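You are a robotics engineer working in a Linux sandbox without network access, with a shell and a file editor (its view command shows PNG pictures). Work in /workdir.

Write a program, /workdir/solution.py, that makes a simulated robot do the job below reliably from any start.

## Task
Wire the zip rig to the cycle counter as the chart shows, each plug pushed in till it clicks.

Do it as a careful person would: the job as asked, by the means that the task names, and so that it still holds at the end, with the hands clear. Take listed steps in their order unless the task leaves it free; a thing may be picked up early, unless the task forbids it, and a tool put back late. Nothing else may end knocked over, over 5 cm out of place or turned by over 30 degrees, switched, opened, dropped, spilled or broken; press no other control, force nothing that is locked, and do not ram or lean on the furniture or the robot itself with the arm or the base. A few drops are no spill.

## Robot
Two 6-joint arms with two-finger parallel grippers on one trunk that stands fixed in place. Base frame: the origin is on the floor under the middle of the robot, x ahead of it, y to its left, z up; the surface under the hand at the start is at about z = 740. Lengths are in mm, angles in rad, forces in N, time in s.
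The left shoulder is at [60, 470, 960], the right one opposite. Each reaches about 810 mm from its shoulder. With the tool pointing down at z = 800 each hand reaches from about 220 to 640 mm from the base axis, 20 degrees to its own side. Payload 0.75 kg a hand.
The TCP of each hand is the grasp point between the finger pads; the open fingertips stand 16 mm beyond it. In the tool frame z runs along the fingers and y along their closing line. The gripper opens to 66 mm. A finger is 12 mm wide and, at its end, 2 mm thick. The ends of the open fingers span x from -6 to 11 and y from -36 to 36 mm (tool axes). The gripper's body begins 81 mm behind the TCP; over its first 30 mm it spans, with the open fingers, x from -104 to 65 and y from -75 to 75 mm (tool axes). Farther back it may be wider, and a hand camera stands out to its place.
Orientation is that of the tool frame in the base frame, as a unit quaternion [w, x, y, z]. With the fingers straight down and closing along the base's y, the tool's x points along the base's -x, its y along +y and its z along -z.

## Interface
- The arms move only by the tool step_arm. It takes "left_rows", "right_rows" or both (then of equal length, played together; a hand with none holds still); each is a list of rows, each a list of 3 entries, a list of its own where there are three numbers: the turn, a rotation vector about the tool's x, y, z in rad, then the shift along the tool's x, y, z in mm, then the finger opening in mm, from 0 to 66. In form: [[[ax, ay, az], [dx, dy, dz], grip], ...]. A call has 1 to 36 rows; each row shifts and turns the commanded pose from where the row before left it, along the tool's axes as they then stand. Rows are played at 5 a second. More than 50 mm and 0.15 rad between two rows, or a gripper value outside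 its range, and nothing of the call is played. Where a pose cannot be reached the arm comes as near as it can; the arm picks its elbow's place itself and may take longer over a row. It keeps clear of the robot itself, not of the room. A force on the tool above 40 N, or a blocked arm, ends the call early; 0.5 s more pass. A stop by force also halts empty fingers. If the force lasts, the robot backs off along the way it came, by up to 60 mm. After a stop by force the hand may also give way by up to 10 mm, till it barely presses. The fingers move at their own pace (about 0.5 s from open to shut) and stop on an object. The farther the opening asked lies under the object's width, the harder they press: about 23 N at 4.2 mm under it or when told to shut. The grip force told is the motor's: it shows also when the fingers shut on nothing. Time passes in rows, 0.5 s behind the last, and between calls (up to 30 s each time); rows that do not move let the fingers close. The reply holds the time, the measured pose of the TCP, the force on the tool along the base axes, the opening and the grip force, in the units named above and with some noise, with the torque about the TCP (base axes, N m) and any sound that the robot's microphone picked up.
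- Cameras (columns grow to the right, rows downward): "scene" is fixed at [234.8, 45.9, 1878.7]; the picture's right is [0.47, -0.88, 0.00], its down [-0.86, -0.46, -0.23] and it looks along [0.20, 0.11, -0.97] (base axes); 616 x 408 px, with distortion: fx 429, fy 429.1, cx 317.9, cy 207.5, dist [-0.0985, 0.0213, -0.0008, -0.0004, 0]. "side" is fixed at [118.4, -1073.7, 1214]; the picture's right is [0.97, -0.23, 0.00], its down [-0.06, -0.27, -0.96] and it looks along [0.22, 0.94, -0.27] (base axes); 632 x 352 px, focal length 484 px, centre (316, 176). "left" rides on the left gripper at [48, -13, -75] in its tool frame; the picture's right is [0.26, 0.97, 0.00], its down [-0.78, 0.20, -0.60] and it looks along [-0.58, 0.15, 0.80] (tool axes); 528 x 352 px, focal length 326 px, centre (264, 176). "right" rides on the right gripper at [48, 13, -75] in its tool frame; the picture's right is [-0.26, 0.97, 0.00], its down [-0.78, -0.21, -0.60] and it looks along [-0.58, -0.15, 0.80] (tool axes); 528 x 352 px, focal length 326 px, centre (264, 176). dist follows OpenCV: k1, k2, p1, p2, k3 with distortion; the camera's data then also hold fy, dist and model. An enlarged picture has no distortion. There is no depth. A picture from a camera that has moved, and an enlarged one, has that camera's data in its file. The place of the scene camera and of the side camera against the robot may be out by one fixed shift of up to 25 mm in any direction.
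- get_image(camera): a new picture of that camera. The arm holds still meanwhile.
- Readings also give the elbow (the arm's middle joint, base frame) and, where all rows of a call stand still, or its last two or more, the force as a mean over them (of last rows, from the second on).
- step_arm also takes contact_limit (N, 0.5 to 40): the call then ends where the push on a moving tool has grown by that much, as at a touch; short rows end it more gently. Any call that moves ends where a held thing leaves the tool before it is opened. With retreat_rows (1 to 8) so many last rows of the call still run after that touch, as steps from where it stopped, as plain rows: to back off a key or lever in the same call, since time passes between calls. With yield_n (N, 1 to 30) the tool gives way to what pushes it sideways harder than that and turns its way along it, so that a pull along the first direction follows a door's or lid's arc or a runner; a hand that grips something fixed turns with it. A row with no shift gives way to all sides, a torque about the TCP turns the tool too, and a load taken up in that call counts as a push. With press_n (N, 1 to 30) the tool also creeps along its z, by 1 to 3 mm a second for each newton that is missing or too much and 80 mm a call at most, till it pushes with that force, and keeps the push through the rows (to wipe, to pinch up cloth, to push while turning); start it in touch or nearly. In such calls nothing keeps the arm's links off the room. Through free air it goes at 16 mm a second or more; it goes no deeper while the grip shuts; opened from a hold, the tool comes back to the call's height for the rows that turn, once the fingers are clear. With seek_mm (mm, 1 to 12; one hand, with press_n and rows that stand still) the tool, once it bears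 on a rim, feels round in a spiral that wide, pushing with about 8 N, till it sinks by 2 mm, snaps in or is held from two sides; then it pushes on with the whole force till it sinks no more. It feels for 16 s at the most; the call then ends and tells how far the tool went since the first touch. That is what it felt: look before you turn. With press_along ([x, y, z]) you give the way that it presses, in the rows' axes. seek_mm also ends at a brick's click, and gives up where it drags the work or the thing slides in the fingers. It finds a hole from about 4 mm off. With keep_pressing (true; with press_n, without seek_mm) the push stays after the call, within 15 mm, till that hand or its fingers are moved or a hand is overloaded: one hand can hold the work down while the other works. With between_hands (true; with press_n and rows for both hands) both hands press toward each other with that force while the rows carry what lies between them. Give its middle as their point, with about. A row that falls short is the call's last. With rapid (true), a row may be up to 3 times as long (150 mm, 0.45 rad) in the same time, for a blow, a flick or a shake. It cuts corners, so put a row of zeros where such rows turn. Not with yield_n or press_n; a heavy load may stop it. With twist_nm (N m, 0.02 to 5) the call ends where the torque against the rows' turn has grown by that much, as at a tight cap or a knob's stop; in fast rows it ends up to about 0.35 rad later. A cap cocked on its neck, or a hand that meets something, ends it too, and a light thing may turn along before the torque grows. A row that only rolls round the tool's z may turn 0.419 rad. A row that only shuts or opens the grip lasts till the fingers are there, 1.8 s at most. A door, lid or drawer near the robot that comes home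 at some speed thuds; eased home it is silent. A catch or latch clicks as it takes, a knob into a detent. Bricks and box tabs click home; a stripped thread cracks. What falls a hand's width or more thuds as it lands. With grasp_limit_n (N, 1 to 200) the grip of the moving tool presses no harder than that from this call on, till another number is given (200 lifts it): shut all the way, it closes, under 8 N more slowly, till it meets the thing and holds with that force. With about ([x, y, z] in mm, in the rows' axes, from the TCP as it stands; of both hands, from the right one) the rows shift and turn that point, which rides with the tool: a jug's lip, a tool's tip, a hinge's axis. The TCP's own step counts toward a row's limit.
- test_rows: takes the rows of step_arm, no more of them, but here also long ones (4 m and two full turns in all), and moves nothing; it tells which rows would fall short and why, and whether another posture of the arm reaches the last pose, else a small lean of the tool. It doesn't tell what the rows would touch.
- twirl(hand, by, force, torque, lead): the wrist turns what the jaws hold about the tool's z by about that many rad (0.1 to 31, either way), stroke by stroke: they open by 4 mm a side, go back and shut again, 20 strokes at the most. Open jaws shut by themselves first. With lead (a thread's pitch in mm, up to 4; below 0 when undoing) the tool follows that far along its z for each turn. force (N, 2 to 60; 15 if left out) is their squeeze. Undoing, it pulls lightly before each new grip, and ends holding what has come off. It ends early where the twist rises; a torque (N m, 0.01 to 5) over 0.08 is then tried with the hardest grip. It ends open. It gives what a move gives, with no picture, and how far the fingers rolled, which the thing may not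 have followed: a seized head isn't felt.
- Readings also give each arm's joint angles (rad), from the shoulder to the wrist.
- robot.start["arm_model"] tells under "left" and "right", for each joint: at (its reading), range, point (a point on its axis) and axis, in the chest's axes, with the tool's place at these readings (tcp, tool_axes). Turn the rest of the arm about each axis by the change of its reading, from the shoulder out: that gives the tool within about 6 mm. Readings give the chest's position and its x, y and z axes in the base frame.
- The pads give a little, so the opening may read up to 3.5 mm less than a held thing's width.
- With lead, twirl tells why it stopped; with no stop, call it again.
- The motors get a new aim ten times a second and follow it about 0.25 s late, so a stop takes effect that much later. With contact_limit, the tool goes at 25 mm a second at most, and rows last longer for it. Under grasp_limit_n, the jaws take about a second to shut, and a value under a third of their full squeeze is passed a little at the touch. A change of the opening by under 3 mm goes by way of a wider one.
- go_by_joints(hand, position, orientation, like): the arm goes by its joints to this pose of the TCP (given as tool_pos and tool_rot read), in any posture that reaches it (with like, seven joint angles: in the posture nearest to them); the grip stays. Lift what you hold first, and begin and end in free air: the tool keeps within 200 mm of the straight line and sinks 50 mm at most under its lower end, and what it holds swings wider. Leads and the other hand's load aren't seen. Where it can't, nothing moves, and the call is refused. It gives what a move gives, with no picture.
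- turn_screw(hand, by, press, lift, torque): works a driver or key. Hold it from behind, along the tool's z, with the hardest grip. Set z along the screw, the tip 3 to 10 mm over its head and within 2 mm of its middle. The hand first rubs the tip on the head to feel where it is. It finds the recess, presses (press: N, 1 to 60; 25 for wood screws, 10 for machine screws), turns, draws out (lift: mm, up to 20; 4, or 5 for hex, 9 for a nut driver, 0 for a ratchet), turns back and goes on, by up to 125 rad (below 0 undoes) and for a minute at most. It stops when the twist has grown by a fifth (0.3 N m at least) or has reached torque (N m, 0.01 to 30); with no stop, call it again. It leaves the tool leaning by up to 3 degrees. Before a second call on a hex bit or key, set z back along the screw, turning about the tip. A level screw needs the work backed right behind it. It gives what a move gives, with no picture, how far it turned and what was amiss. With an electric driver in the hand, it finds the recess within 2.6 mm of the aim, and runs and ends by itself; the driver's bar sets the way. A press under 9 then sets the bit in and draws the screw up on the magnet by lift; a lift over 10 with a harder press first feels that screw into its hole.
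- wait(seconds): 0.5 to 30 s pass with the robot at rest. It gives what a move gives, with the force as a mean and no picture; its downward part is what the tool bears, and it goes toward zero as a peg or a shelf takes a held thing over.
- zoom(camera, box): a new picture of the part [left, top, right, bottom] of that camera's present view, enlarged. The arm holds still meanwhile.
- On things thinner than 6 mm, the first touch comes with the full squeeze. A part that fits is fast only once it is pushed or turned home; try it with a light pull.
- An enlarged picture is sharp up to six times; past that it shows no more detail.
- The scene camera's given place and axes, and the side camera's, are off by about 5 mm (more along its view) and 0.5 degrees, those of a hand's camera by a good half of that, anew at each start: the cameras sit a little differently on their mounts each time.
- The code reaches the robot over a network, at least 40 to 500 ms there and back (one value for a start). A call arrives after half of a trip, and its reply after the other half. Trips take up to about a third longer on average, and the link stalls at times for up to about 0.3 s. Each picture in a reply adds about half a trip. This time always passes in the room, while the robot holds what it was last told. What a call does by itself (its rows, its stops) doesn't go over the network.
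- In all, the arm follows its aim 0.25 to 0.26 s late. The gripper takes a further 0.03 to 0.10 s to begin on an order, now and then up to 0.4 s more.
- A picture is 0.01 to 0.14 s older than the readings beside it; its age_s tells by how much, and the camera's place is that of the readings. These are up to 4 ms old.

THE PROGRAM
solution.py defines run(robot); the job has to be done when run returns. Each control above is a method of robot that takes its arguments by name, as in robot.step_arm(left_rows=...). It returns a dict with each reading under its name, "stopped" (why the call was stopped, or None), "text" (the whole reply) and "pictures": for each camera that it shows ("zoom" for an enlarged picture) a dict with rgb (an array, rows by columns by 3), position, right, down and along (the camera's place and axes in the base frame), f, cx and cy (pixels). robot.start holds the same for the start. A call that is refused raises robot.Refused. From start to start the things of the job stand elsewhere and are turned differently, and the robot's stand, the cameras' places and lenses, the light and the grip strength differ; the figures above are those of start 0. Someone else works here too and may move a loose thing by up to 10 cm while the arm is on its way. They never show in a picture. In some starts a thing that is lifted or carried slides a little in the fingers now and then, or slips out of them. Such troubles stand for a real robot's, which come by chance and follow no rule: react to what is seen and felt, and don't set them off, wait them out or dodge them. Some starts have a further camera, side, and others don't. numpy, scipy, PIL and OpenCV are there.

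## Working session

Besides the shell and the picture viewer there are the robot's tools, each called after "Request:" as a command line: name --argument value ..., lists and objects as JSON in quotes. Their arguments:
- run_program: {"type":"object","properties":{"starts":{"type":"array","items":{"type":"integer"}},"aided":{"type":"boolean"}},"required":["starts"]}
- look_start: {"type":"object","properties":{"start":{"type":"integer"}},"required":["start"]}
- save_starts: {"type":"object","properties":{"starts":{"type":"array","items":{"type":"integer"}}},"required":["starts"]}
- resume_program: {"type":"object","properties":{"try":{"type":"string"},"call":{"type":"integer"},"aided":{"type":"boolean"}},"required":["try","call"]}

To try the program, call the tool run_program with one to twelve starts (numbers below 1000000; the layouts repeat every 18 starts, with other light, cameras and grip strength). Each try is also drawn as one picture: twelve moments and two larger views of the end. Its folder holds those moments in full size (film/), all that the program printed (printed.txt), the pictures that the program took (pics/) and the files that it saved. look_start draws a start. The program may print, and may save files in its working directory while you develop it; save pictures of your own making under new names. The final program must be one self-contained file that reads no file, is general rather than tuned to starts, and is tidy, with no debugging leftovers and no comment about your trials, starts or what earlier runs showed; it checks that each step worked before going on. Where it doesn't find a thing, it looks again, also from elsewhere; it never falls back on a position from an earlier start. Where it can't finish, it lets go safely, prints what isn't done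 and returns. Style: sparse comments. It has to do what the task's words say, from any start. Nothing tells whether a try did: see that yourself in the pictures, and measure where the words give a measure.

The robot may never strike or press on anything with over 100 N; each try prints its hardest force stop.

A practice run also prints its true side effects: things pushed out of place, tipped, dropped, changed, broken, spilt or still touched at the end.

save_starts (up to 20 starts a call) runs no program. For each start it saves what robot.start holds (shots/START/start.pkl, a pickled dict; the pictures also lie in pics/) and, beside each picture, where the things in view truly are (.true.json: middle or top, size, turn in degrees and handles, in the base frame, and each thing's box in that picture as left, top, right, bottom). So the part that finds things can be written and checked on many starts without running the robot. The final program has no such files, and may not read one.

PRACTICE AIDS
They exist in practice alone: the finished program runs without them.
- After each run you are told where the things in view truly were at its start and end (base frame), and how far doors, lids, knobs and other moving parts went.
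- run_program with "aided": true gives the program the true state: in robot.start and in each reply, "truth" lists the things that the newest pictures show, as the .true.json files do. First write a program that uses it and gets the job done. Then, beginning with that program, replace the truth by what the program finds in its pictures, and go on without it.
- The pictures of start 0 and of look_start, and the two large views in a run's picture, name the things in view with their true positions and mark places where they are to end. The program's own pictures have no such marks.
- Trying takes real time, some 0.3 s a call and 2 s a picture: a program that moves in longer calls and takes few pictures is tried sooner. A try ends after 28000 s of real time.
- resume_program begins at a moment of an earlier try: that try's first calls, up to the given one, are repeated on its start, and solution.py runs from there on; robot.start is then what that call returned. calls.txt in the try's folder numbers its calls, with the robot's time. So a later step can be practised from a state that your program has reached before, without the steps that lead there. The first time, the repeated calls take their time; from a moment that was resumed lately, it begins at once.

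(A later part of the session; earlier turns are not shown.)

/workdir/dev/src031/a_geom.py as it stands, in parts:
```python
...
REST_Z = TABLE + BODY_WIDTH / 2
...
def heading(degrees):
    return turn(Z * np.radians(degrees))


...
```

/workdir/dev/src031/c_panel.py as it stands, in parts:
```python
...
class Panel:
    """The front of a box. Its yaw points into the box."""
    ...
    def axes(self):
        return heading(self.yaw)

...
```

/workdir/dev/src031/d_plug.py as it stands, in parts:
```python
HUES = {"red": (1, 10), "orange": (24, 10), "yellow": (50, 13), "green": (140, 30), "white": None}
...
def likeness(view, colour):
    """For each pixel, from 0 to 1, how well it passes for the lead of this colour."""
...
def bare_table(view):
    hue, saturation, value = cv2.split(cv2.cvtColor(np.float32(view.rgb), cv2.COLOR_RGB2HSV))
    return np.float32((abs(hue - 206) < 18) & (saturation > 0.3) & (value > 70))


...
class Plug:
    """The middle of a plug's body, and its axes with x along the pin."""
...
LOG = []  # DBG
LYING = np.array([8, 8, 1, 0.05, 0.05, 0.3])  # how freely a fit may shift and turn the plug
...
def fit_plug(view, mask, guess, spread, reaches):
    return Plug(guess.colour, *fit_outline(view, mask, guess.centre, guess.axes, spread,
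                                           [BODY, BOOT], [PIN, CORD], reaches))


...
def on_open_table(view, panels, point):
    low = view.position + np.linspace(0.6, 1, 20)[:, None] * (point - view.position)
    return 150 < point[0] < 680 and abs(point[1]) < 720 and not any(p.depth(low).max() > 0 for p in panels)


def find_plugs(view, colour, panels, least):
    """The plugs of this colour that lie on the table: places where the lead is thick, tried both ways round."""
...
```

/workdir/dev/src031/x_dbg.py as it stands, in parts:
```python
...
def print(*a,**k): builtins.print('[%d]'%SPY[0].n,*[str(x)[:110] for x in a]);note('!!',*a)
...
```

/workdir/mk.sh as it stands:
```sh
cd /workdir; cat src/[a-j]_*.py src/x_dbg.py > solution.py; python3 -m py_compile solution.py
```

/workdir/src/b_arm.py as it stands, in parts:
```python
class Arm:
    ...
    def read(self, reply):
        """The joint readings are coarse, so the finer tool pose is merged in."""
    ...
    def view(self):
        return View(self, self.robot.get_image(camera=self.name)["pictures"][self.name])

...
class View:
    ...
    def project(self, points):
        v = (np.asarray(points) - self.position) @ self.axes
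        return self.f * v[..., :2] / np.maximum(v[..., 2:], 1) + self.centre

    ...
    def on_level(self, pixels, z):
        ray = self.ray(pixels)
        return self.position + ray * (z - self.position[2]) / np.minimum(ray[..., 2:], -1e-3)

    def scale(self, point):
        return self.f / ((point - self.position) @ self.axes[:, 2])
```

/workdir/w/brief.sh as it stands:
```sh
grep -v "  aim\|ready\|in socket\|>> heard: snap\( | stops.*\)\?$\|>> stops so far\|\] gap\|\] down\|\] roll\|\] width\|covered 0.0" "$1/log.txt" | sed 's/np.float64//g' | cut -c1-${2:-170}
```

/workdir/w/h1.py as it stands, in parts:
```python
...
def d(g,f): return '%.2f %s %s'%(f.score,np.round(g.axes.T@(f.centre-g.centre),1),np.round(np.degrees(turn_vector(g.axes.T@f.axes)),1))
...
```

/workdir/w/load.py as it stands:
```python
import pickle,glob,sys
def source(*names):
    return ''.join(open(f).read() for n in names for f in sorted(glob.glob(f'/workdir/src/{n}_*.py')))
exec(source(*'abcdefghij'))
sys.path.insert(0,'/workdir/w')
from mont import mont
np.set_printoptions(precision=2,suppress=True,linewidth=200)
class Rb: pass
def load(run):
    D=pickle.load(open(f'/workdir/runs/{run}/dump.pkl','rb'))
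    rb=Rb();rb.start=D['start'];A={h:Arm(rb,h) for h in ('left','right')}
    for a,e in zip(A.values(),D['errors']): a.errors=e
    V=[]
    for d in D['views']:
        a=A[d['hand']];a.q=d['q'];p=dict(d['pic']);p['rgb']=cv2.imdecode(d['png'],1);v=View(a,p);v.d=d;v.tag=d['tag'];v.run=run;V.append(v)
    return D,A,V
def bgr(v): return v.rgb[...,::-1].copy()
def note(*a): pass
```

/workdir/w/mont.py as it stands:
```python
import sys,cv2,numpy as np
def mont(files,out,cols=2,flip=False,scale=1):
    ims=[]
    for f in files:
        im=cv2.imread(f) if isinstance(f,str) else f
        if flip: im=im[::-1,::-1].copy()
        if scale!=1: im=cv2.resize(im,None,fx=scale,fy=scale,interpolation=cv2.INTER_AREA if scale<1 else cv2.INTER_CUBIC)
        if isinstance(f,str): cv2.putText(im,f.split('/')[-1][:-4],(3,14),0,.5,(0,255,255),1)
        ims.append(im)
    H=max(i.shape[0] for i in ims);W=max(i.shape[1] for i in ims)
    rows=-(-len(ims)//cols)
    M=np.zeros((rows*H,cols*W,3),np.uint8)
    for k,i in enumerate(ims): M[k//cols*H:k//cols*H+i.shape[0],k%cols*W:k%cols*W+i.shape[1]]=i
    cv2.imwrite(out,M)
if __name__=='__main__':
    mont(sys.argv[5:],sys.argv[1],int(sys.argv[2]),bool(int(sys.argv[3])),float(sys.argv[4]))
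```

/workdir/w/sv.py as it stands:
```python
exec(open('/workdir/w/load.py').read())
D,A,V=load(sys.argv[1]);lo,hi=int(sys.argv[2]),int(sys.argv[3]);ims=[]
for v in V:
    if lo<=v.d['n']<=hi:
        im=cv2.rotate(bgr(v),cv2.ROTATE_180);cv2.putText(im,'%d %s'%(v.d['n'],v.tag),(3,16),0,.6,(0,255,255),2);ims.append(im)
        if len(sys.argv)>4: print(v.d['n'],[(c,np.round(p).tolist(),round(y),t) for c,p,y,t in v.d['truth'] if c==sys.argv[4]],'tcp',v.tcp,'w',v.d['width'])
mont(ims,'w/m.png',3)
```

Request:
run_program --starts '[146,107,0,132,17,153]' --aided true

```text
start 146: the program ran to its end; ended at 11 s after 5 calls; force stops 0; side effects: none; picture: runs/037_start146/film.png
truly, at the start (base frame, mm): red lead middle [333.0, 153.0, 743.0]; red plug middle [323.0, 483.0, 747.0], turned 2.0 degrees; red plug middle [339.0, -174.0, 747.0], turned 166.0 degrees; yellow lead middle [236.0, 162.0, 743.0]; yellow plug middle [229.0, 495.0, 747.0], turned 1.0 degrees; yellow plug middle [244.0, -171.0, 747.0], turned -179.0 degrees; green lead middle [473.0, 76.0, 743.0]; green plug middle [469.0, 409.0, 747.0], turned 0.0 degrees; green plug middle [475.0, -257.0, 747.0], turned -180.0 degrees; white lead middle [282.0, 65.0, 743.0]; white plug middle [308.0, 397.0, 747.0], turned -4.0 degrees; white plug middle [256.0, -267.0, 747.0], turned 175.0 degrees; orange lead middle [352.0, 135.0, 744.0]; orange plug middle [424.0, 455.0, 747.0], turned -6.0 degrees; orange plug middle [298.0, -183.0, 747.0], turned -173.0 degrees
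truly, at the end (base frame, mm): red lead middle [333.0, 153.0, 743.0]; red plug middle [323.0, 483.0, 747.0], turned 2.0 degrees; red plug middle [339.0, -174.0, 747.0], turned 166.0 degrees; yellow lead middle [236.0, 162.0, 743.0]; yellow plug middle [229.0, 495.0, 747.0], turned 1.0 degrees; yellow plug middle [244.0, -171.0, 747.0], turned -179.0 degrees; green lead middle [473.0, 76.0, 743.0]; green plug middle [469.0, 409.0, 747.0], turned 0.0 degrees; green plug middle [475.0, -257.0, 747.0], turned -180.0 degrees; white lead middle [282.0, 65.0, 743.0]; white plug middle [308.0, 397.0, 747.0], turned -4.0 degrees; white plug middle [256.0, -267.0, 747.0], turned 175.0 degrees; orange lead middle [352.0, 135.0, 744.0]; orange plug middle [424.0, 455.0, 747.0], turned -6.0 degrees; orange plug middle [298.0, -183.0, 747.0], turned -173.0 degrees
[1] Parking: the right arm didn't get there
[4] right [ 0.2 -0.4  2.2  0.   1.4  0.2] [ 276.1 -420.8 1007.2]
[5] left [ 0.2 -0.4  2.2 -0.   1.4  0.2] [ 280.6  419.7 1012.3]

start 107: the program ran to its end; ended at 6 s after 3 calls; force stops 0; side effects: none; picture: runs/037_start107/film.png
truly, at the start (base frame, mm): red lead middle [329.0, 188.0, 743.0]; red plug middle [334.0, 521.0, 747.0], turned -1.0 degrees; red plug middle [325.0, -144.0, 747.0], turned -178.0 degrees; yellow lead middle [219.0, 162.0, 743.0]; yellow plug middle [233.0, 494.0, 747.0], turned -2.0 degrees; yellow plug middle [206.0, -171.0, 747.0], turned 178.0 degrees; green lead middle [369.0, 56.0, 743.0]; green plug middle [404.0, 379.0, 747.0], turned 4.0 degrees; green plug middle [337.0, -269.0, 747.0], turned -177.0 degrees; white lead middle [380.0, 267.0, 744.0]; white plug middle [388.0, 600.0, 747.0], turned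 -2.0 degrees; white plug middle [381.0, -66.0, 747.0], turned 179.0 degrees; orange lead middle [486.0, 139.0, 743.0]; orange plug middle [496.0, 472.0, 747.0], turned -2.0 degrees; orange plug middle [477.0, -194.0, 747.0], turned 178.0 degrees
truly, at the end (base frame, mm): red lead middle [329.0, 188.0, 743.0]; red plug middle [334.0, 521.0, 747.0], turned -1.0 degrees; red plug middle [325.0, -144.0, 747.0], turned -178.0 degrees; yellow lead middle [219.0, 162.0, 743.0]; yellow plug middle [233.0, 494.0, 747.0], turned -2.0 degrees; yellow plug middle [206.0, -171.0, 747.0], turned 178.0 degrees; green lead middle [369.0, 56.0, 743.0]; green plug middle [404.0, 379.0, 747.0], turned 4.0 degrees; green plug middle [337.0, -269.0, 747.0], turned -177.0 degrees; white lead middle [380.0, 267.0, 744.0]; white plug middle [388.0, 600.0, 747.0], turned -2.0 degrees; white plug middle [381.0, -66.0, 747.0], turned 179.0 degrees; orange lead middle [486.0, 139.0, 743.0]; orange plug middle [496.0, 472.0, 747.0], turned -2.0 degrees; orange plug middle [477.0, -194.0, 747.0], turned 178.0 degrees
[2] right [ 0.2 -0.4  2.2 -0.   1.4  0.2] [ 280.2 -419.6 1012. ]
[3] left [ 0.2 -0.4  2.2  0.   1.4  0.2] [ 280.4  420.  1011.3]

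start 0: the program ran to its end; ended at 6 s after 3 calls; force stops 0; side effects: none; picture: runs/037_start0/film.png
truly, at the start (base frame, mm): red lead middle [449.0, 62.0, 744.0]; red plug middle [402.0, 390.0, 747.0], turned 9.0 degrees; red plug middle [505.0, -265.0, 747.0], turned -171.0 degrees; yellow lead middle [342.0, 285.0, 743.0]; yellow plug middle [388.0, 615.0, 747.0], turned -8.0 degrees; yellow plug middle [298.0, -45.0, 747.0], turned 173.0 degrees; green lead middle [455.0, 216.0, 743.0]; green plug middle [451.0, 545.0, 747.0], turned 3.0 degrees; green plug middle [432.0, -114.0, 747.0], turned -174.0 degrees; white lead middle [303.0, 101.0, 743.0]; white plug middle [258.0, 430.0, 747.0], turned 8.0 degrees; white plug middle [349.0, -229.0, 747.0], turned -172.0 degrees; orange lead middle [508.0, 246.0, 743.0]; orange plug middle [529.0, 578.0, 747.0], turned -4.0 degrees; orange plug middle [522.0, -85.0, 747.0], turned -171.0 degrees
truly, at the end (base frame, mm): red lead middle [449.0, 62.0, 744.0]; red plug middle [402.0, 390.0, 747.0], turned 9.0 degrees; red plug middle [505.0, -265.0, 747.0], turned -171.0 degrees; yellow lead middle [342.0, 285.0, 743.0]; yellow plug middle [388.0, 615.0, 747.0], turned -8.0 degrees; yellow plug middle [298.0, -45.0, 747.0], turned 173.0 degrees; green lead middle [455.0, 216.0, 743.0]; green plug middle [451.0, 545.0, 747.0], turned 3.0 degrees; green plug middle [432.0, -114.0, 747.0], turned -174.0 degrees; white lead middle [303.0, 101.0, 743.0]; white plug middle [258.0, 430.0, 747.0], turned 8.0 degrees; white plug middle [349.0, -229.0, 747.0], turned -172.0 degrees; orange lead middle [508.0, 246.0, 743.0]; orange plug middle [529.0, 578.0, 747.0], turned -4.0 degrees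; orange plug middle [522.0, -85.0, 747.0], turned -171.0 degrees
[2] right [ 0.2 -0.4  2.2  0.   1.4  0.2] [ 280.1 -420.3 1011.7]
[3] left [ 0.2 -0.4  2.2  0.   1.4  0.2] [ 280.6  419.4 1012.3]

start 132: the program ran to its end; ended at 6 s after 3 calls; force stops 0; side effects: none; picture: runs/037_start132/film.png
truly, at the start (base frame, mm): red lead middle [387.0, 199.0, 744.0]; red plug middle [374.0, 530.0, 747.0], turned 2.0 degrees; red plug middle [397.0, -133.0, 747.0], turned -174.0 degrees; yellow lead middle [330.0, 87.0, 743.0]; yellow plug middle [318.0, 420.0, 747.0], turned 2.0 degrees; yellow plug middle [344.0, -245.0, 747.0], turned -177.0 degrees; green lead middle [523.0, 126.0, 743.0]; green plug middle [518.0, 459.0, 747.0], turned 1.0 degrees; green plug middle [528.0, -207.0, 747.0], turned -179.0 degrees; white lead middle [345.0, 205.0, 743.0]; white plug middle [343.0, 538.0, 747.0], turned 0.0 degrees; white plug middle [366.0, -127.0, 747.0], turned -172.0 degrees; orange lead middle [398.0, 89.0, 743.0]; orange plug middle [364.0, 416.0, 747.0], turned -4.0 degrees; orange plug middle [420.0, -238.0, 747.0], turned 173.0 degrees
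truly, at the end (base frame, mm): red lead middle [387.0, 199.0, 744.0]; red plug middle [374.0, 530.0, 747.0], turned 2.0 degrees; red plug middle [397.0, -133.0, 747.0], turned -174.0 degrees; yellow lead middle [330.0, 87.0, 743.0]; yellow plug middle [318.0, 420.0, 747.0], turned 2.0 degrees; yellow plug middle [344.0, -245.0, 747.0], turned -177.0 degrees; green lead middle [523.0, 126.0, 743.0]; green plug middle [518.0, 459.0, 747.0], turned 1.0 degrees; green plug middle [528.0, -207.0, 747.0], turned -179.0 degrees; white lead middle [345.0, 205.0, 743.0]; white plug middle [343.0, 538.0, 747.0], turned 0.0 degrees; white plug middle [366.0, -127.0, 747.0], turned -172.0 degrees; orange lead middle [398.0, 89.0, 743.0]; orange plug middle [364.0, 416.0, 747.0], turned -4.0 degrees; orange plug middle [420.0, -238.0, 747.0], turned 173.0 degrees
[2] right [ 0.2 -0.4  2.2 -0.   1.4  0.2] [ 279.9 -419.2 1011.3]
[3] left [ 0.2 -0.4  2.2 -0.   1.4  0.2] [ 280.1  419.7 1012. ]

start 17: the program ran to its end; ended at 5 s after 3 calls; force stops 0; side effects: none; picture: runs/037_start17/film.png
truly, at the start (base frame, mm): red lead middle [329.0, 188.0, 743.0]; red plug middle [334.0, 521.0, 747.0], turned -1.0 degrees; red plug middle [325.0, -144.0, 747.0], turned -178.0 degrees; yellow lead middle [219.0, 162.0, 743.0]; yellow plug middle [233.0, 494.0, 747.0], turned -2.0 degrees; yellow plug middle [206.0, -171.0, 747.0], turned 178.0 degrees; green lead middle [369.0, 56.0, 743.0]; green plug middle [404.0, 379.0, 747.0], turned 4.0 degrees; green plug middle [337.0, -268.0, 747.0], turned -177.0 degrees; white lead middle [380.0, 267.0, 744.0]; white plug middle [387.0, 600.0, 747.0], turned -2.0 degrees; white plug middle [381.0, -66.0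, 747.0], turned 179.0 degrees; orange lead middle [486.0, 139.0, 743.0]; orange plug middle [496.0, 472.0, 747.0], turned -2.0 degrees; orange plug middle [477.0, -194.0, 747.0], turned 178.0 degrees
truly, at the end (base frame, mm): red lead middle [329.0, 188.0, 743.0]; red plug middle [334.0, 521.0, 747.0], turned -1.0 degrees; red plug middle [325.0, -144.0, 747.0], turned -178.0 degrees; yellow lead middle [219.0, 162.0, 743.0]; yellow plug middle [233.0, 494.0, 747.0], turned -2.0 degrees; yellow plug middle [206.0, -171.0, 747.0], turned 178.0 degrees; green lead middle [369.0, 56.0, 743.0]; green plug middle [404.0, 379.0, 747.0], turned 4.0 degrees; green plug middle [337.0, -268.0, 747.0], turned -177.0 degrees; white lead middle [380.0, 267.0, 744.0]; white plug middle [387.0, 600.0, 747.0], turned -2.0 degrees; white plug middle [381.0, -66.0, 747.0], turned 179.0 degrees; orange lead middle [486.0, 139.0, 743.0]; orange plug middle [496.0, 472.0, 747.0], turned -2.0 degrees; orange plug middle [477.0, -194.0, 747.0], turned 178.0 degrees
[2] right [ 0.2 -0.4  2.2 -0.   1.4  0.2] [ 279.8 -419.4 1011.9]
[3] left [ 0.2 -0.4  2.2 -0.   1.4  0.2] [ 280.   419.4 1011.7]

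start 153: the program ran to its end; ended at 5 s after 3 calls; force stops 0; side effects: none; picture: runs/037_start153/film.png
truly, at the start (base frame, mm): red lead middle [402.0, 150.0, 743.0]; red plug middle [407.0, 483.0, 747.0], turned -1.0 degrees; red plug middle [398.0, -183.0, 747.0], turned 179.0 degrees; yellow lead middle [257.0, 112.0, 743.0]; yellow plug middle [257.0, 445.0, 747.0], turned 0.0 degrees; yellow plug middle [259.0, -221.0, 747.0], turned -180.0 degrees; green lead middle [546.0, 135.0, 743.0]; green plug middle [539.0, 467.0, 747.0], turned -1.0 degrees; green plug middle [520.0, -195.0, 747.0], turned 171.0 degrees; white lead middle [374.0, 49.0, 743.0]; white plug middle [367.0, 382.0, 747.0], turned 1.0 degrees; white plug middle [382.0, -284.0, 747.0], turned -179.0 degrees; orange lead middle [542.0, 226.0, 744.0]; orange plug middle [570.0, 555.0, 747.0], turned -2.0 degrees; orange plug middle [512.0, -100.0, 747.0], turned -173.0 degrees
truly, at the end (base frame, mm): red lead middle [402.0, 150.0, 743.0]; red plug middle [407.0, 483.0, 747.0], turned -1.0 degrees; red plug middle [398.0, -183.0, 747.0], turned 179.0 degrees; yellow lead middle [257.0, 112.0, 743.0]; yellow plug middle [257.0, 445.0, 747.0], turned 0.0 degrees; yellow plug middle [259.0, -221.0, 747.0], turned -180.0 degrees; green lead middle [546.0, 135.0, 743.0]; green plug middle [539.0, 467.0, 747.0], turned -1.0 degrees; green plug middle [520.0, -195.0, 747.0], turned 171.0 degrees; white lead middle [374.0, 49.0, 743.0]; white plug middle [367.0, 382.0, 747.0], turned 1.0 degrees; white plug middle [382.0, -284.0, 747.0], turned -179.0 degrees; orange lead middle [542.0, 226.0, 744.0]; orange plug middle [570.0, 555.0, 747.0], turned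 -2.0 degrees; orange plug middle [512.0, -100.0, 747.0], turned -173.0 degrees
[2] right [ 0.2 -0.4  2.2 -0.   1.4  0.2] [ 279.8 -419.  1011.7]
[3] left [ 0.2 -0.4  2.2 -0.   1.4  0.2] [ 280.7  419.6 1012.1]
```

```bash
cd /workdir; cat runs/037_start146/log.txt; sh w/brief.sh runs/032_start152 | sed -n '/^\[23[0-9]\]/,$p' | head -120
```

```text
[1] swing right [ 0.1  1.3 -2.1  0.   0.8  0.1] None 3.0
[1] !! Parking: the right arm didn't get there
[2] swing right [-0. -0.  0.  0. -0. -0.] None 5.7
[3] swing right [-0. -0.  0.  0. -0.  0.] None 6.8
[4] swing right [-0. -0.  0.  0.  0.  0.] None 9.3
[4] !! right [ 0.2 -0.4  2.2  0.   1.4  0.2] [ 276.1 -420.8 1007.2]
[5] swing left [ 0. -0. -0. -0.  0. -0.] None 10.7
[5] !! left [ 0.2 -0.4  2.2 -0.   1.4  0.2] [ 280.6  419.7 1012.3]
[232] == 1 white [ 303.6 -173.9  746.8] 92 [525.2 -25.8 780. ]
[239] grip right 0 [30.  0.] True 1.68 clutter 0.0 False
[240] pre 0.99 [ 304.1 -174.2  746.6] [ 0.6 -0.3 -0.2] -0.01
[249] hold 0.49 [ 4.9 -2.4 -3.6] [0.  4.2 0.9] ring [ 0.  -0.  -0.7]
[268]   >> stopped in row 2 (right hand): the arm was blocked; the commanded pose is now the measured one
[268] !! white plug: stopped in row 2 (right hand): the arm was blocked; the commanded pose is now the measured one
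[278]   >> stopped in row 2 (right hand): the force on the tool passed its limit at 40 N (the readings are from after the stop); the commanded pose is now the measured on
[278] !! white plug: stopped in row 2 (right hand): the force on the tool passed its limit at 40 N (the readings are from after the stop); the commanded pose is now the m
[286]   >> stopped in row 2 (right hand): the arm was blocked; the commanded pose is now the measured one
[286] !! white plug: stopped in row 2 (right hand): the arm was blocked; the commanded pose is now the measured one
[294] !! white plug: it isn't seen in the fingers
[299] laid [ 0.7 -0.1  2.3] 12.7 [-5.1 -7.1  4.2]
[305] swing right [-0. -0.  0.  0. -0. -0.] None 412.5
[309] == 1 white [ 405.5 -119.8  747.2] -28 [525.2 -25.8 780. ]
[315] grip right 0 [38.  0.] True 4.8 clutter 0.0 False
[316] pre 0.78 [ 403.3 -118.2  749.2] [-2.3  1.2  2. ] 0.1
[320] slide
[325] !! white plug: it isn't seen in the fingers
[329] laid [0.6 0.3 2.8] 12.7 [-2.8 -7.   5.8]
[336] == 1 white [ 339.  -144.4  747. ] -40 [525.2 -25.8 780. ]
[342] grip right 0 [22.  0.] True 8.2 clutter 0.0 False
[343] pre 0.95 [ 342.4 -148.7  749.3] [ 3.4 -4.3  2.3] 1.33
[352] hold 0.75 [-1.9 -1.2  1.2] [ 0.  -3.  -0.1] ring [ 0.  -0.  -0.8]
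[394] !! white plug: it isn't seen in the fingers
[400] laid [ 0.8 -0.2  2.2] 12.4 [ -9.7 -16.3   2.5]
[407] == 1 white [441.  -46.8 747.3] 13 [525.2 -25.8 780. ]
[413] grip right -29 [0. 0.] False 10.0 clutter 0.0 False
[415] pre 0.58 [440.2 -48.  747.5] [-0.7 -1.2  0.2] -0.54
[419] slide
[421] spot [ 393.  -106.8  747. ] -40.0
[425] laid [0.9 0.2 4.2] 4.8 [0.5 1.1 5.5]
[444] swing right [-0. -0. -0.  0.  0. -0.] None 577.5
[460] == 3 white [280.2 461.5 746.6] 97 [523.1 194.2 780. ]
[466] grip left 0 [30.  0.] True 1.05 clutter 0.0 False
[467] pre 0.86 [280.4 460.3 747.3] [-0.8 -1.4  0.5] 0.5
[474] hold 0.65 [ 1.3 -0.   0.1] [ 0.  -2.2 -0.1] ring [ 0.  -0.  -0.8]
[495] == 1 yellow [227.3 305.8 746.7] 98 [522.2 284.2 780. ]
[502] grip left 0 [22. 15.] True 5.67 clutter 0.0 False
[503] pre 0.67 [227.2 304.  747.6] [-0.4 -1.2  0.8] 0.51
[510] hold 0.97 [-0.2  0.4  0.7] [-0.  -2.9  0.4] ring [ 0.   0.2 -0.9]
[530] == 4 green [ 510.3 -192.6  746.9] -32 [ 526.5 -160.8  780. ]
[533] swing left [-0. -0.  0.  0.  0.  0.] None 687.6
[539] grip right 0 [38.  8.] True 2.92 clutter 0.0 False
[540] pre 0.91 [ 511.2 -192.8  746.2] [ 0.5 -0.4 -0.8] -0.06
[543] back 25
[548] hold 0.89 [ 1.4 -1.6 -1.7] [ 0.  -1.1 -1.3] ring [ 0.  -0.4 -0.6]
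[571] == 3 orange [ 446.4 -229.9  746.7] -53 [ 526.1 -115.8  780. ]
[578] grip right 0 [30.  0.] True 1.31 clutter 0.0 False
[579] pre 1.0 [ 444.4 -228.9  747.2] [-1.   0.6  0.5] -0.65
[586] hold 0.94 [ 0.2 -1.6 -0.8] [ 0.  -0.1 -0. ] ring [ 0.  -0.5 -0.7]
[608] == 0 red [343.5 404.3 746.7] 87 [521.8 329.2 780. ]
[611] swing right [ 0. -0.  0.  0.  0. -0.] None 785.1
[618] grip left 0 [22.  0.] True 0.99 clutter 0.0 False
[619] pre 0.99 [342.5 405.5 745.9] [-0.7  0.3 -0.7] -0.07
[626] hold 0.99 [-0.7  0.4 -0.1] [-0.  -0.6  1.2] ring [ 0.   0.1 -0.6]
[651] == 1 white [ 395.7 -113.3  747.1] -30 [525.2 -25.8 780. ]
[654] swing left [-0. -0. -0.  0. -0. -0.] None 838.9
[658] == 0 yellow [ 297.9 -252.1  746.8] -86 [524.8  19.2 780. ]
[664] grip right 0 [30.  0.] True 2.82 clutter 0.0 False
[665] pre 1.0 [ 297.  -251.2  746.4] [-0.4  1.  -0.3] -0.6
[673] hold 0.86 [-0.7 -2.  -1.9] [-0.   0.2 -0.4] ring [-0.   0.3 -0.8]
[707] == 1 white [ 409.4 -155.7  747.1] 22 [525.2 -25.8 780. ]
[713] grip right 0 [30.  0.] True 1.68 clutter 0.0 True
[714] pre 0.76 [ 407.9 -155.1  751. ] [-1.5  0.6  3.9] 2.34
[721] covered 0.36
[721] !! white plug: a lead hangs over its pin
[725] laid [-1.   0.5  2.8] 18.2 [-0.5 -1.9  7.4]
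[732] == 1 white [ 344.2 -145.3  747.2] -7 [525.2 -25.8 780. ]
[738] grip right 0 [38.  0.] True 4.8 clutter 0.0 False
[739] pre 0.77 [ 343.6 -144.   750.1] [-0.6  1.3  2.9] -2.37
[747] hold 0.63 [-0.4 -1.2  0.3] [ 0.  -2.3 -0.5] ring [ 0.  -0.2 -0.5]
[765]   >> stopped in row 2 (right hand): the arm was blocked; the commanded pose is now the measured one
[765] !! white plug: stopped in row 2 (right hand): the arm was blocked; the commanded pose is now the measured one
[773]   >> stopped in row 1 (right hand): the arm was blocked; the commanded pose is now the measured one
[773] !! white plug: stopped in row 1 (right hand): the arm was blocked; the commanded pose is now the measured one
[781] hold 0.56 [ 0.5  0.1 -0.2] [-0.  -0.6  0.2] ring [ 0.   0.1 -0.6]
[797]   >> stopped in row 2 (right hand): the arm was blocked; the commanded pose is now the measured one
[797] !! white plug: stopped in row 2 (right hand): the arm was blocked; the commanded pose is now the measured one
[804]   >> stopped in row 2 (right hand): the arm was blocked; the commanded pose is now the measured one
[804] !! white plug: stopped in row 2 (right hand): the arm was blocked; the commanded pose is now the measured one
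[810] !! white plug: it doesn't click in
[814] laid [1.4 1.1 4.4] 18.5 [-5.1 -9.   6.8]
[820] swing right [-0. -0.  0.  0.  0. -0.] None 1041.4
[840] swing right [-0. -0. -0. -0.  0. -0.] None 1059.8
[856] == 1 white [ 404.3 -134.5  747. ] 180 [525.2 -25.8 780. ]
[857] swing left [ 0. -0. -0. -0.  0.  0.] None 1074.7
[863] grip right 32 [ 0. 24.] False 14.8 clutter 0.0 False
[865] pre 0.72 [ 404.7 -134.1  747.2] [-0.3  0.5  0.2] -0.53
[870] slide
[872] spot [ 333.  -194.6  747. ] -75.0
[872] !! white plug: the right hand has no clear way
[872] !! Laying it down: the right hand has no clear way
[878] == 1 white [ 439.5 -145.1  747. ] -167 [525.2 -25.8 780. ]
[884] grip right 32 [15. 24.] False 18.8 clutter 0.0 False
[886] pre 0.56 [ 439.8 -144.4  747.2] [1.1 0.8 0.2] -1.43
[892] spot [ 321.  -235.2  747. ] -75.0
[892] !! white plug: the right hand has no clear way
[892] !! Laying it down: the right hand has no clear way
[898] == 1 white [ 434.1 -147.8  747. ] -172 [525.2 -25.8 780. ]
[904] grip right 32 [ 0. 30.] False 22.0 clutter 0.0 False
[906] pre 0.57 [ 433.3 -147.8  747.1] [-0.6  0.2  0.1] -3.05
[913] spot [ 363. -148.  747.] -75.0
[920] laid [ 4.8 -0.1  4.7] 5.1 [-3.7 -4.6  7.8]
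[929] swing right [-0. -0. -0.  0.  0. -0.] None 1239.4
[960] swing left [ 0. -0. -0. -0.  0.  0.] None 1263.9
[991] swing right [ 0. -0. -0. -0.  0.  0.] None 1288.8
[1022] swing left [-0. -0. -0.  0. -0. -0.] None 1315.6
[1053] swing right [ 0. -0. -0. -0.  0.  0.] None 1343.2
[1084] swing left [-0. -0. -0.  0. -0. -0.] None 1368.3
[1100] swing right [-0. -0. -0.  0.  0. -0.] None 1381.8
[1104] swing left [ 0. -0. -0. -0. -0.  0.] None 1386.4
[1107] revisit 1 white
[1128] swing right [ 0. -0. -0. -0.  0.  0.] None 1408.5
[1159] swing left [ 0. -0. -0. -0.  0.  0.] None 1433.0
[1190] swing right [ 0. -0. -0. -0.  0.  0.] None 1458.2
[1221] swing left [ 0. -0. -0. -0.  0.  0.] None 1484.8
[1252] swing right [-0. -0. -0.  0. -0. -0.] None 1512.1
[1283] swing left [ 0. -0. -0.  0.  0. -0.] None 1537.3
[1299] swing right [-0. -0. -0.  0.  0. -0.] None 1550.8
[1303] swing left [ 0. -0. -0. -0. -0.  0.] None 1555.3
```

```bash
cd /workdir; sh mk.sh; python3 w/sv.py 032_start152 225 330 white; grep -n "^\[9[0-9]\] \[" runs/032_start152/log.txt | cut -c1-900
```

```text
236 [('white', [279.0, 479.0, 747.0], 92, 90), ('white', [301.0, -187.0, 747.0], -88, 90)] tcp [ 260.09 -151.58 1002.22] w 65.6
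240 [('white', [279.0, 479.0, 747.0], 92, 90), ('white', [301.0, -187.0, 747.0], -88, 90)] tcp [ 305.81 -194.96  791.17] w 22.5
249 [('white', [279.0, 487.0, 747.0], 91, 90), ('white', [442.0, -30.0, 783.0], -180, 95)] tcp [448.48 -25.43 795.02] w 12.7
294 [('white', [294.0, 492.0, 747.0], 92, 90), ('white', [446.0, -34.0, 789.0], 179, 98)] tcp [452.26 -28.59 800.27] w 12.7
309 [('white', [292.0, 462.0, 747.0], 173, 90), ('white', [393.0, -117.0, 749.0], 148, 88)] tcp [368.44 -82.43 939.58] w 65.8
312 [('white', [292.0, 462.0, 747.0], 173, 90), ('white', [393.0, -117.0, 749.0], 148, 88)] tcp [ 352.44  -97.87 1000.15] w 65.8
316 [('white', [292.0, 462.0, 747.0], 173, 90), ('white', [393.0, -117.0, 749.0], 148, 88)] tcp [ 378.09 -103.75  788.06] w 23.1
325 [('white', [291.0, 496.0, 747.0], 78, 90), ('white', [447.0, -30.0, 779.0], 179, 87)] tcp [448.03 -24.41 793.79] w 12.8
```

View /workdir/w/m.png

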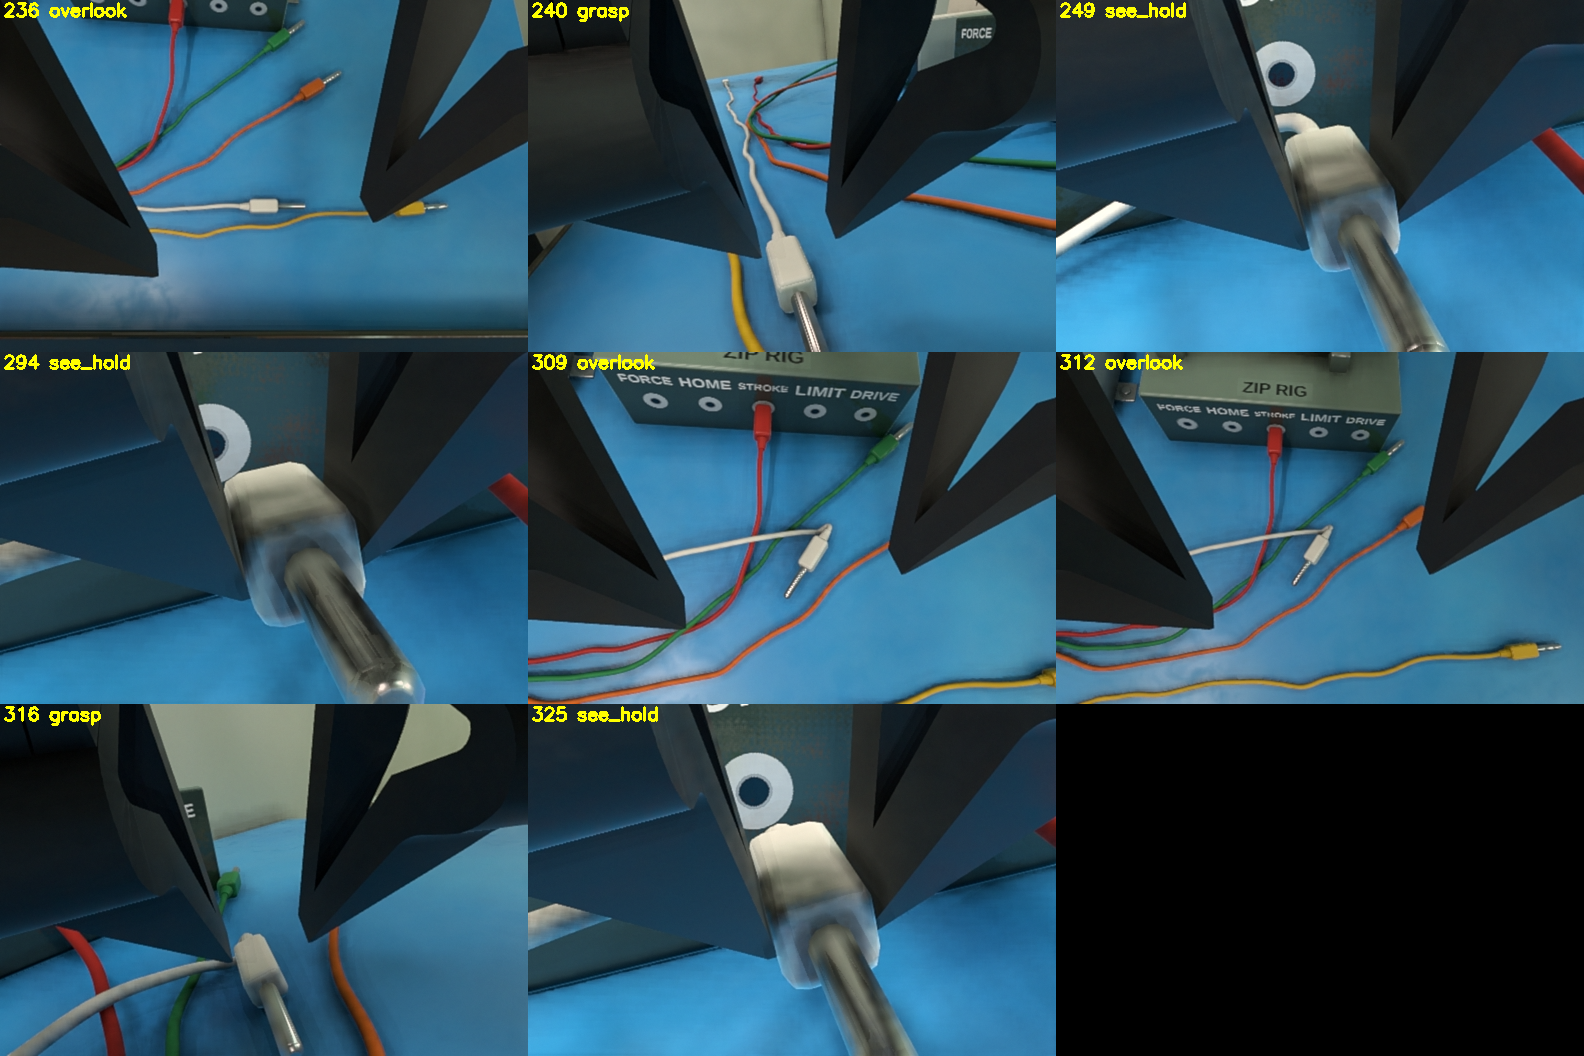

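```bash
cd /workdir; cat > /tmp/t.py <<'EOF'
exec(open('/workdir/w/load.py').read())
D,A,V=load('032_start152')
panels=[Panel(*p) for p in D['panels']]
for v in V:
    if v.tag=='overlook' and v.d['n']<420:
        LOG.clear()
        ps=find_plugs(v,'white',panels,0.6)
        for p,f,fl,c in LOG:
            if p in ps: print(v.d['n'],p.centre.round(),round(p.yaw),'%.2f fill %.2f fl %.2f cord %.2f'%(p.score,f,fl,c),[(t[1].round().tolist(),round(t[2])) for t in v.d['truth'] if t[0]=='white' and np.linalg.norm(t[1]-p.centre)<40])
EOF
python3 /tmp/t.py; ls runs/*/dump.pkl | wc -l; ls runs/*/dump.pkl | tr '\n' ' '; ls w
```

```text
72 [ 304. -174.  747.] 94 0.71 fill 0.99 fl 0.60 cord 0.24 [([301.0, -187.0, 747.0], -88)]
78 [ 304. -174.  747.] 92 0.75 fill 0.98 fl 0.98 cord 0.36 [([301.0, -187.0, 747.0], -88)]
91 [277. 471. 747.] 92 0.99 fill 1.00 fl 1.00 cord 0.63 [([279.0, 479.0, 747.0], 92)]
94 [277. 471. 747.] 91 1.00 fill 1.00 fl 0.79 cord 0.63 [([279.0, 479.0, 747.0], 92)]
97 [278. 471. 747.] 92 1.00 fill 1.00 fl 1.00 cord 0.64 [([279.0, 479.0, 747.0], 92)]
121 [277. 471. 747.] 93 0.95 fill 1.00 fl 0.74 cord 0.69 [([279.0, 479.0, 747.0], 92)]
158 [277. 471. 747.] 93 1.00 fill 1.00 fl 1.00 cord 0.56 [([279.0, 479.0, 747.0], 92)]
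309 [ 405. -120.  747.] -28 0.84 fill 0.97 fl 0.94 cord 0.68 [([393.0, -117.0, 749.0], 148)]
312 [ 406. -119.  747.] -32 0.85 fill 0.98 fl 0.93 cord 0.65 [([393.0, -117.0, 749.0], 148)]
407 [441. -47. 747.] 13 0.83 fill 0.98 fl 0.96 cord 0.39 [([426.0, -52.0, 750.0], -173)]
70
runs/014_start10/dump.pkl runs/018_start1/dump.pkl runs/018_start12/dump.pkl runs/018_start6/dump.pkl runs/020_start0/dump.pkl runs/020_start1/dump.pkl runs/020_start6/dump.pkl runs/024_start1/dump.pkl runs/024_start10/dump.pkl runs/024_start13/dump.pkl runs/024_start16/dump.pkl runs/025_start11/dump.pkl runs/025_start12/dump.pkl runs/025_start14/dump.pkl runs/025_start15/dump.pkl runs/025_start2/dump.pkl runs/025_start3/dump.pkl runs/025_start4/dump.pkl runs/025_start5/dump.pkl runs/025_start6/dump.pkl runs/025_start7/dump.pkl runs/025_start8/dump.pkl runs/025_start9/dump.pkl runs/026_start0/dump.pkl runs/026_start10/dump.pkl runs/026_start12/dump.pkl runs/026_start17/dump.pkl runs/026_start2/dump.pkl runs/026_start7/dump.pkl runs/027_start3/dump.pkl runs/027_start7/dump.pkl runs/028_start3/dump.pkl runs/028_start7/dump.pkl runs/029_start100/dump.pkl runs/029_start102/dump.pkl runs/029_start103/dump.pkl runs/029_start107/dump.pkl runs/029_start109/dump.pkl runs/029_start111/dump.pkl runs/029_start113/dump.pkl runs/029_start116/dump.pkl runs/029_start118/dump.pkl runs/029_start122/dump.pkl runs/029_start125/dump.pkl runs/029_start132/dump.pkl runs/030_start107/dump.pkl runs/030_start113/dump.pkl runs/030_start118/dump.pkl runs/031_start100/dump.pkl runs/031_start102/dump.pkl runs/031_start107/dump.pkl runs/031_start111/dump.pkl runs/031_start113/dump.pkl runs/031_start116/dump.pkl runs/031_start118/dump.pkl runs/031_start122/dump.pkl runs/031_start125/dump.pkl runs/031_start132/dump.pkl runs/032_start144/dump.pkl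 runs/032_start145/dump.pkl runs/032_start146/dump.pkl runs/032_start147/dump.pkl runs/032_start148/dump.pkl runs/032_start149/dump.pkl runs/032_start150/dump.pkl runs/032_start151/dump.pkl runs/032_start152/dump.pkl runs/032_start153/dump.pkl runs/032_start154/dump.pkl runs/032_start155/dump.pkl brief.sh
c1.py
cal1.py
cal2.py
ch0.py
ch1.py
ch2.py
ch3.py
ch4.py
col.py
cov.py
d1.py
d2.py
d3.py
design.py
e1.py
e2.py
e3.py
ed.py
fr.py
fr0.pkl
fr1.pkl
fr2.py
g1.py
gd.py
h1.py
h2.py
h3.py
h4.py
h5.py
hv.py
left.png
load.py
m.png
m2.png
mont.py
p1.py
p2.py
p3.py
p4.py
p5.py
ps.py
ps2.py
r1.py
right.png
s1.py
s2.py
s3.py
s4.py
s5.py
s6.py
s7.py
s8.py
s9.py
sc0.png
sc1.png
sc2.png
side.png
sv.py
t1.py
t2.py
t3.py
t4.py
tri.py
v1.py
v2.py
v3.py
```

```bash
cd /workdir; cat > /tmp/t.py <<'EOF'
exec(open('/workdir/w/load.py').read())
D,A,V=load('032_start152')
panels=[Panel(*p) for p in D['panels']]
ims=[]
for v in V:
    if v.d['n'] in (72,78,236,309,240,316):
        LOG.clear()
        ps=find_plugs(v,'white',panels,0.6)
        t=[t for t in v.d['truth'] if t[0]=='white' and t[1][1]<0][0]
        c=v.project(t[1]);m=likeness(v,'white')
        for p,f,fl,cc in LOG: print(v.d['n'],p.centre.round(),round(p.yaw),'%.2f fill %.2f fl %.2f cord %.2f'%(p.score,f,fl,cc))
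        w=int(70*v.scale(t[1])) if v.tag=='overlook' else 100
        for im in (bgr(v),np.uint8(255*np.dstack([m]*3))):
            im=cv2.resize(cv2.getRectSubPix(im,(2*w,w*4//3),tuple(map(float,c))),(528,352),interpolation=cv2.INTER_CUBIC)
            cv2.putText(im,'%d'%v.d['n'],(3,16),0,.6,(0,255,255),2);ims.append(im)
        print(v.rgb[int(c[1]),int(c[0])])
mont(ims,'w/m.png',4)
EOF
python3 /tmp/t.py
```

```text
72 [231.  76. 747.] 108 0.15 fill 0.59 fl 0.46 cord 0.69
72 [ 304. -174.  747.] 94 0.71 fill 0.99 fl 0.60 cord 0.24
72 [209.  36. 747.] -53 0.00 fill 0.50 fl 0.85 cord -0.02
[193 188 172]
78 [ 499. -531.  747.] -177 0.18 fill 0.97 fl 0.40 cord 0.86
78 [ 304. -174.  747.] 92 0.75 fill 0.98 fl 0.98 cord 0.36
[181 181 165]
236 [ 558. -530.  747.] -179 0.13 fill 0.10 fl 0.48 cord 0.55
236 [ 304. -174.  747.] -87 1.00 fill 1.00 fl 0.96 cord 0.00
236 [224. -26. 747.] 97 0.29 fill 0.47 fl 0.44 cord 0.75
236 [221. -73. 747.] -106 0.18 fill 0.54 fl 0.82 cord 0.45
[199 197 182]
240 [ 304. -175.  747.] -88 0.77 fill 1.00 fl 0.88 cord 0.64
240 [431. 311. 746.] 55 0.43 fill 0.96 fl 0.20 cord -0.01
240 [394. 273. 746.] -123 0.40 fill 0.87 fl 0.50 cord 0.31
[110 121 113]
309 [301. -16. 747.] 105 0.05 fill 1.00 fl 0.66 cord 0.00
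309 [ 405. -120.  747.] -28 0.84 fill 0.97 fl 0.94 cord 0.68
309 [326.  15. 747.] 122 0.52 fill 0.88 fl 0.76 cord 0.07
309 [570.  94. 747.] 27 0.07 fill 0.28 fl 0.23 cord 0.02
[205 205 190]
316 [ 406. -119.  747.] -30 0.55 fill 0.84 fl 0.75 cord 0.31
[74 80 80]
```

View /workdir/w/m.png

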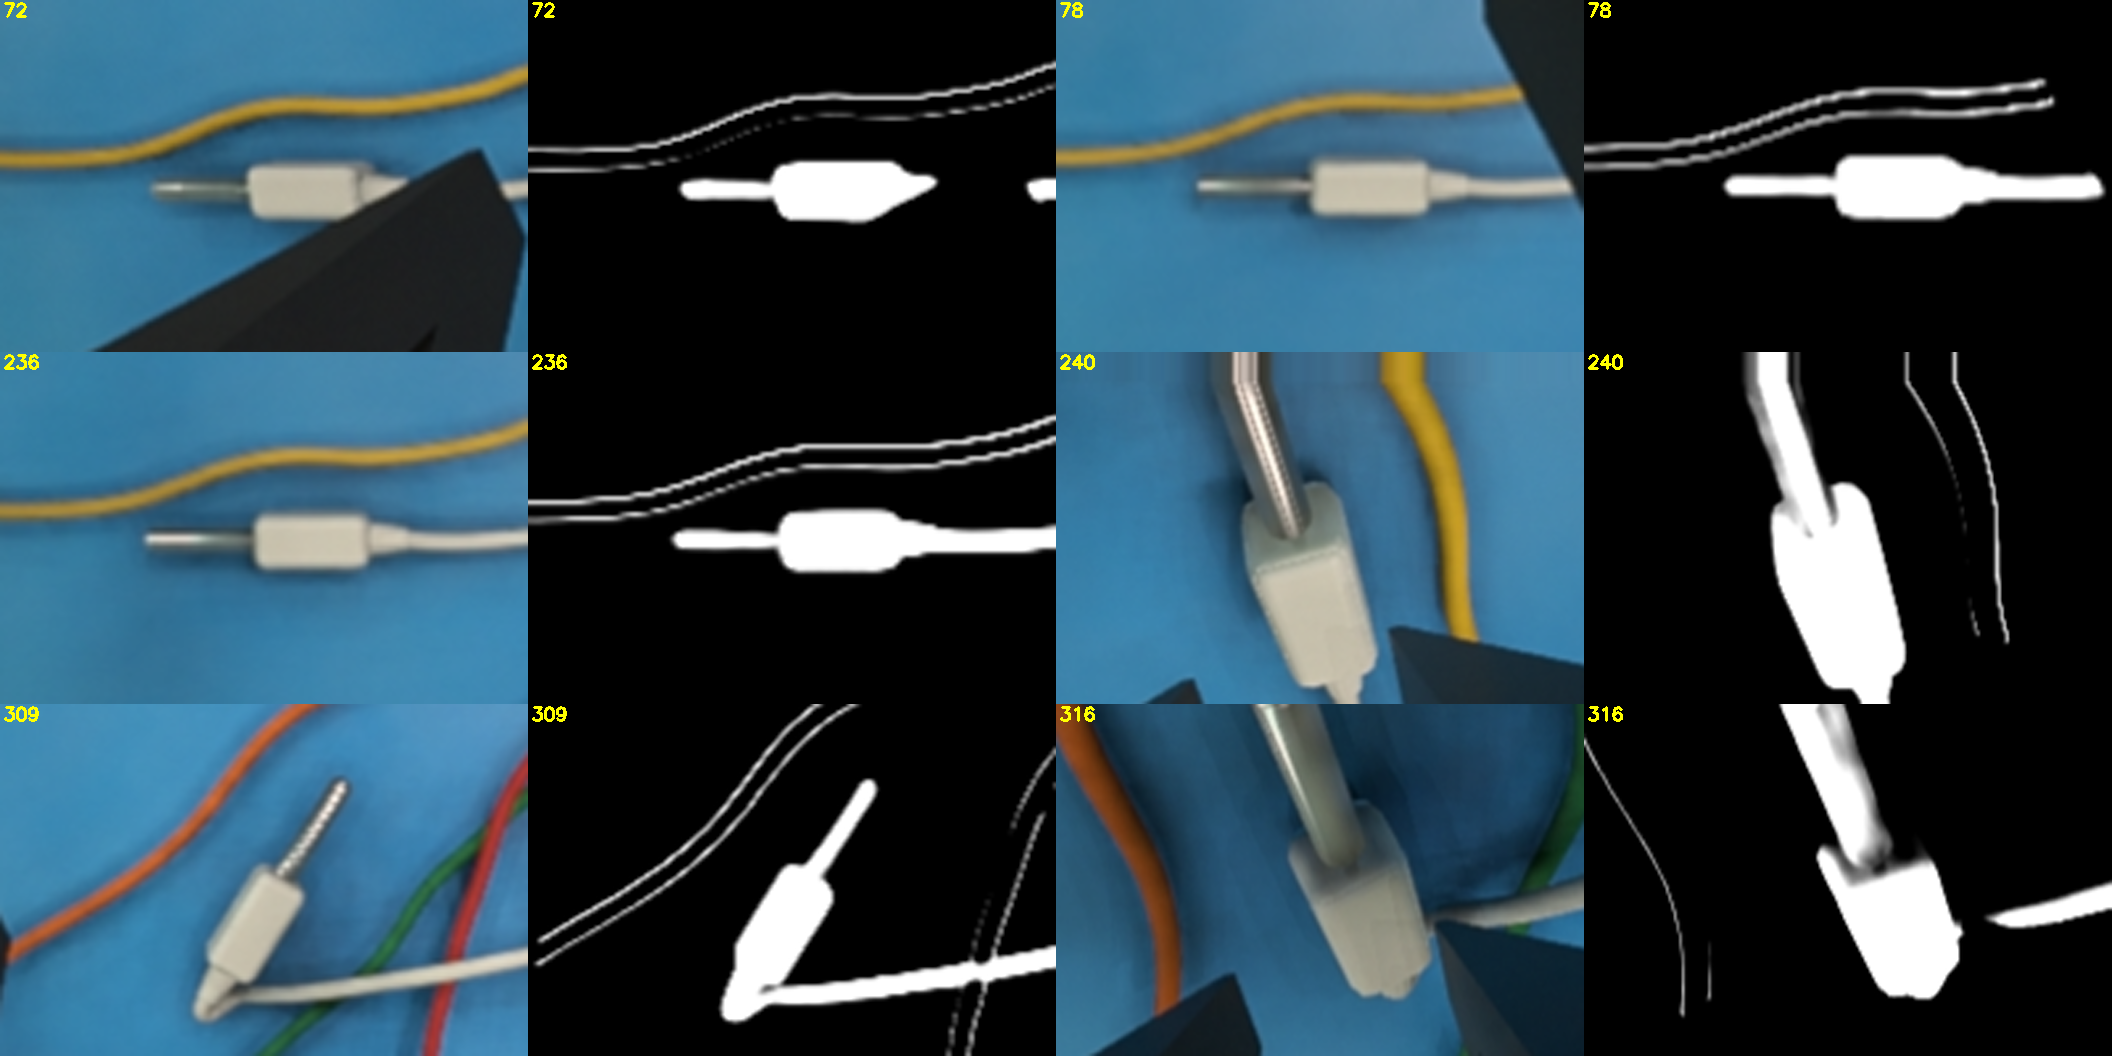

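```bash
cd /workdir; cat > w/dir1.py <<'EOF'
exec(open('/workdir/w/load.py').read())
import os
from multiprocessing import Pool
cv2.setNumThreads(1)
def cands(view,colour,panels):
    mask, bare, lit = likeness(view, colour), bare_table(view), np.float32(view.rgb.max(axis=2) > 55)
    bridged = cv2.morphologyEx(mask, cv2.MORPH_CLOSE, cv2.getStructuringElement(cv2.MORPH_ELLIPSE, (9, 9)))
    mask = np.maximum(mask, bridged * (1 - bare))
    thickness = cv2.distanceTransform(np.uint8(mask > 0.5), cv2.DIST_L2, 5)
    pixels = np.dstack(np.meshgrid(np.arange(mask.shape[1]), np.arange(mask.shape[0])))
    places = view.on_level(pixels, REST_Z)
    distance = (places - view.position) @ view.axes[:, 2]
    thickness *= distance / view.f * (distance < 600)
    for _ in range(12):
        peak = np.unravel_index(thickness.argmax(), mask.shape)
        if thickness[peak] < 4.5: break
        near = np.linalg.norm(places - places[peak], axis=2) < max(30, 2.5 * thickness[peak])
        core = places[near & (thickness > 0.65 * thickness[peak])]
        wide, thickness[near] = thickness[peak] > 14, 0
        if wide or len(core) < 6 or not on_open_table(view, panels, core.mean(axis=0)): continue
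        long = np.linalg.eigh(np.cov(core[:, :2].T))[1][:, 1]
        yield [fit_plug(view, mask, Plug(colour, core.mean(axis=0), heading(yaw)), LYING, (6, 4, 2.5, 1.5, 1))
                for yaw in np.degrees(np.arctan2(long[1], long[0])) + np.array([0, 180])]
def job(run):
    D,A,V=load(run);panels=[Panel(*p) for p in D['panels']];out=[]
    for i,v in enumerate(V):
        if v.tag=='overlook' and v.d['n']<1000:
            for c in HUES:
                for fits in cands(v,c,panels):
                    if max(f.score for f in fits)>0.4: out.append((i,c,[(f.centre,f.axes,f.score) for f in fits]))
    return run,out
if __name__=='__main__':
    runs=[f.split('/')[1] for f in sorted(glob.glob('runs/0[23]*/dump.pkl')) if f[5:8] in('029','031','032') and '146' not in f]
    with Pool(2) as P: R=dict(P.map(job,runs,1))
    pickle.dump(R,open('w/dir.pkl','wb'));print(sum(map(len,R.values())))
EOF
time OMP_NUM_THREADS=1 OPENBLAS_NUM_THREADS=1 python3 w/dir1.py
```

```text
3600
real	1m51.149s
user	3m16.084s
sys	0m23.807s
```

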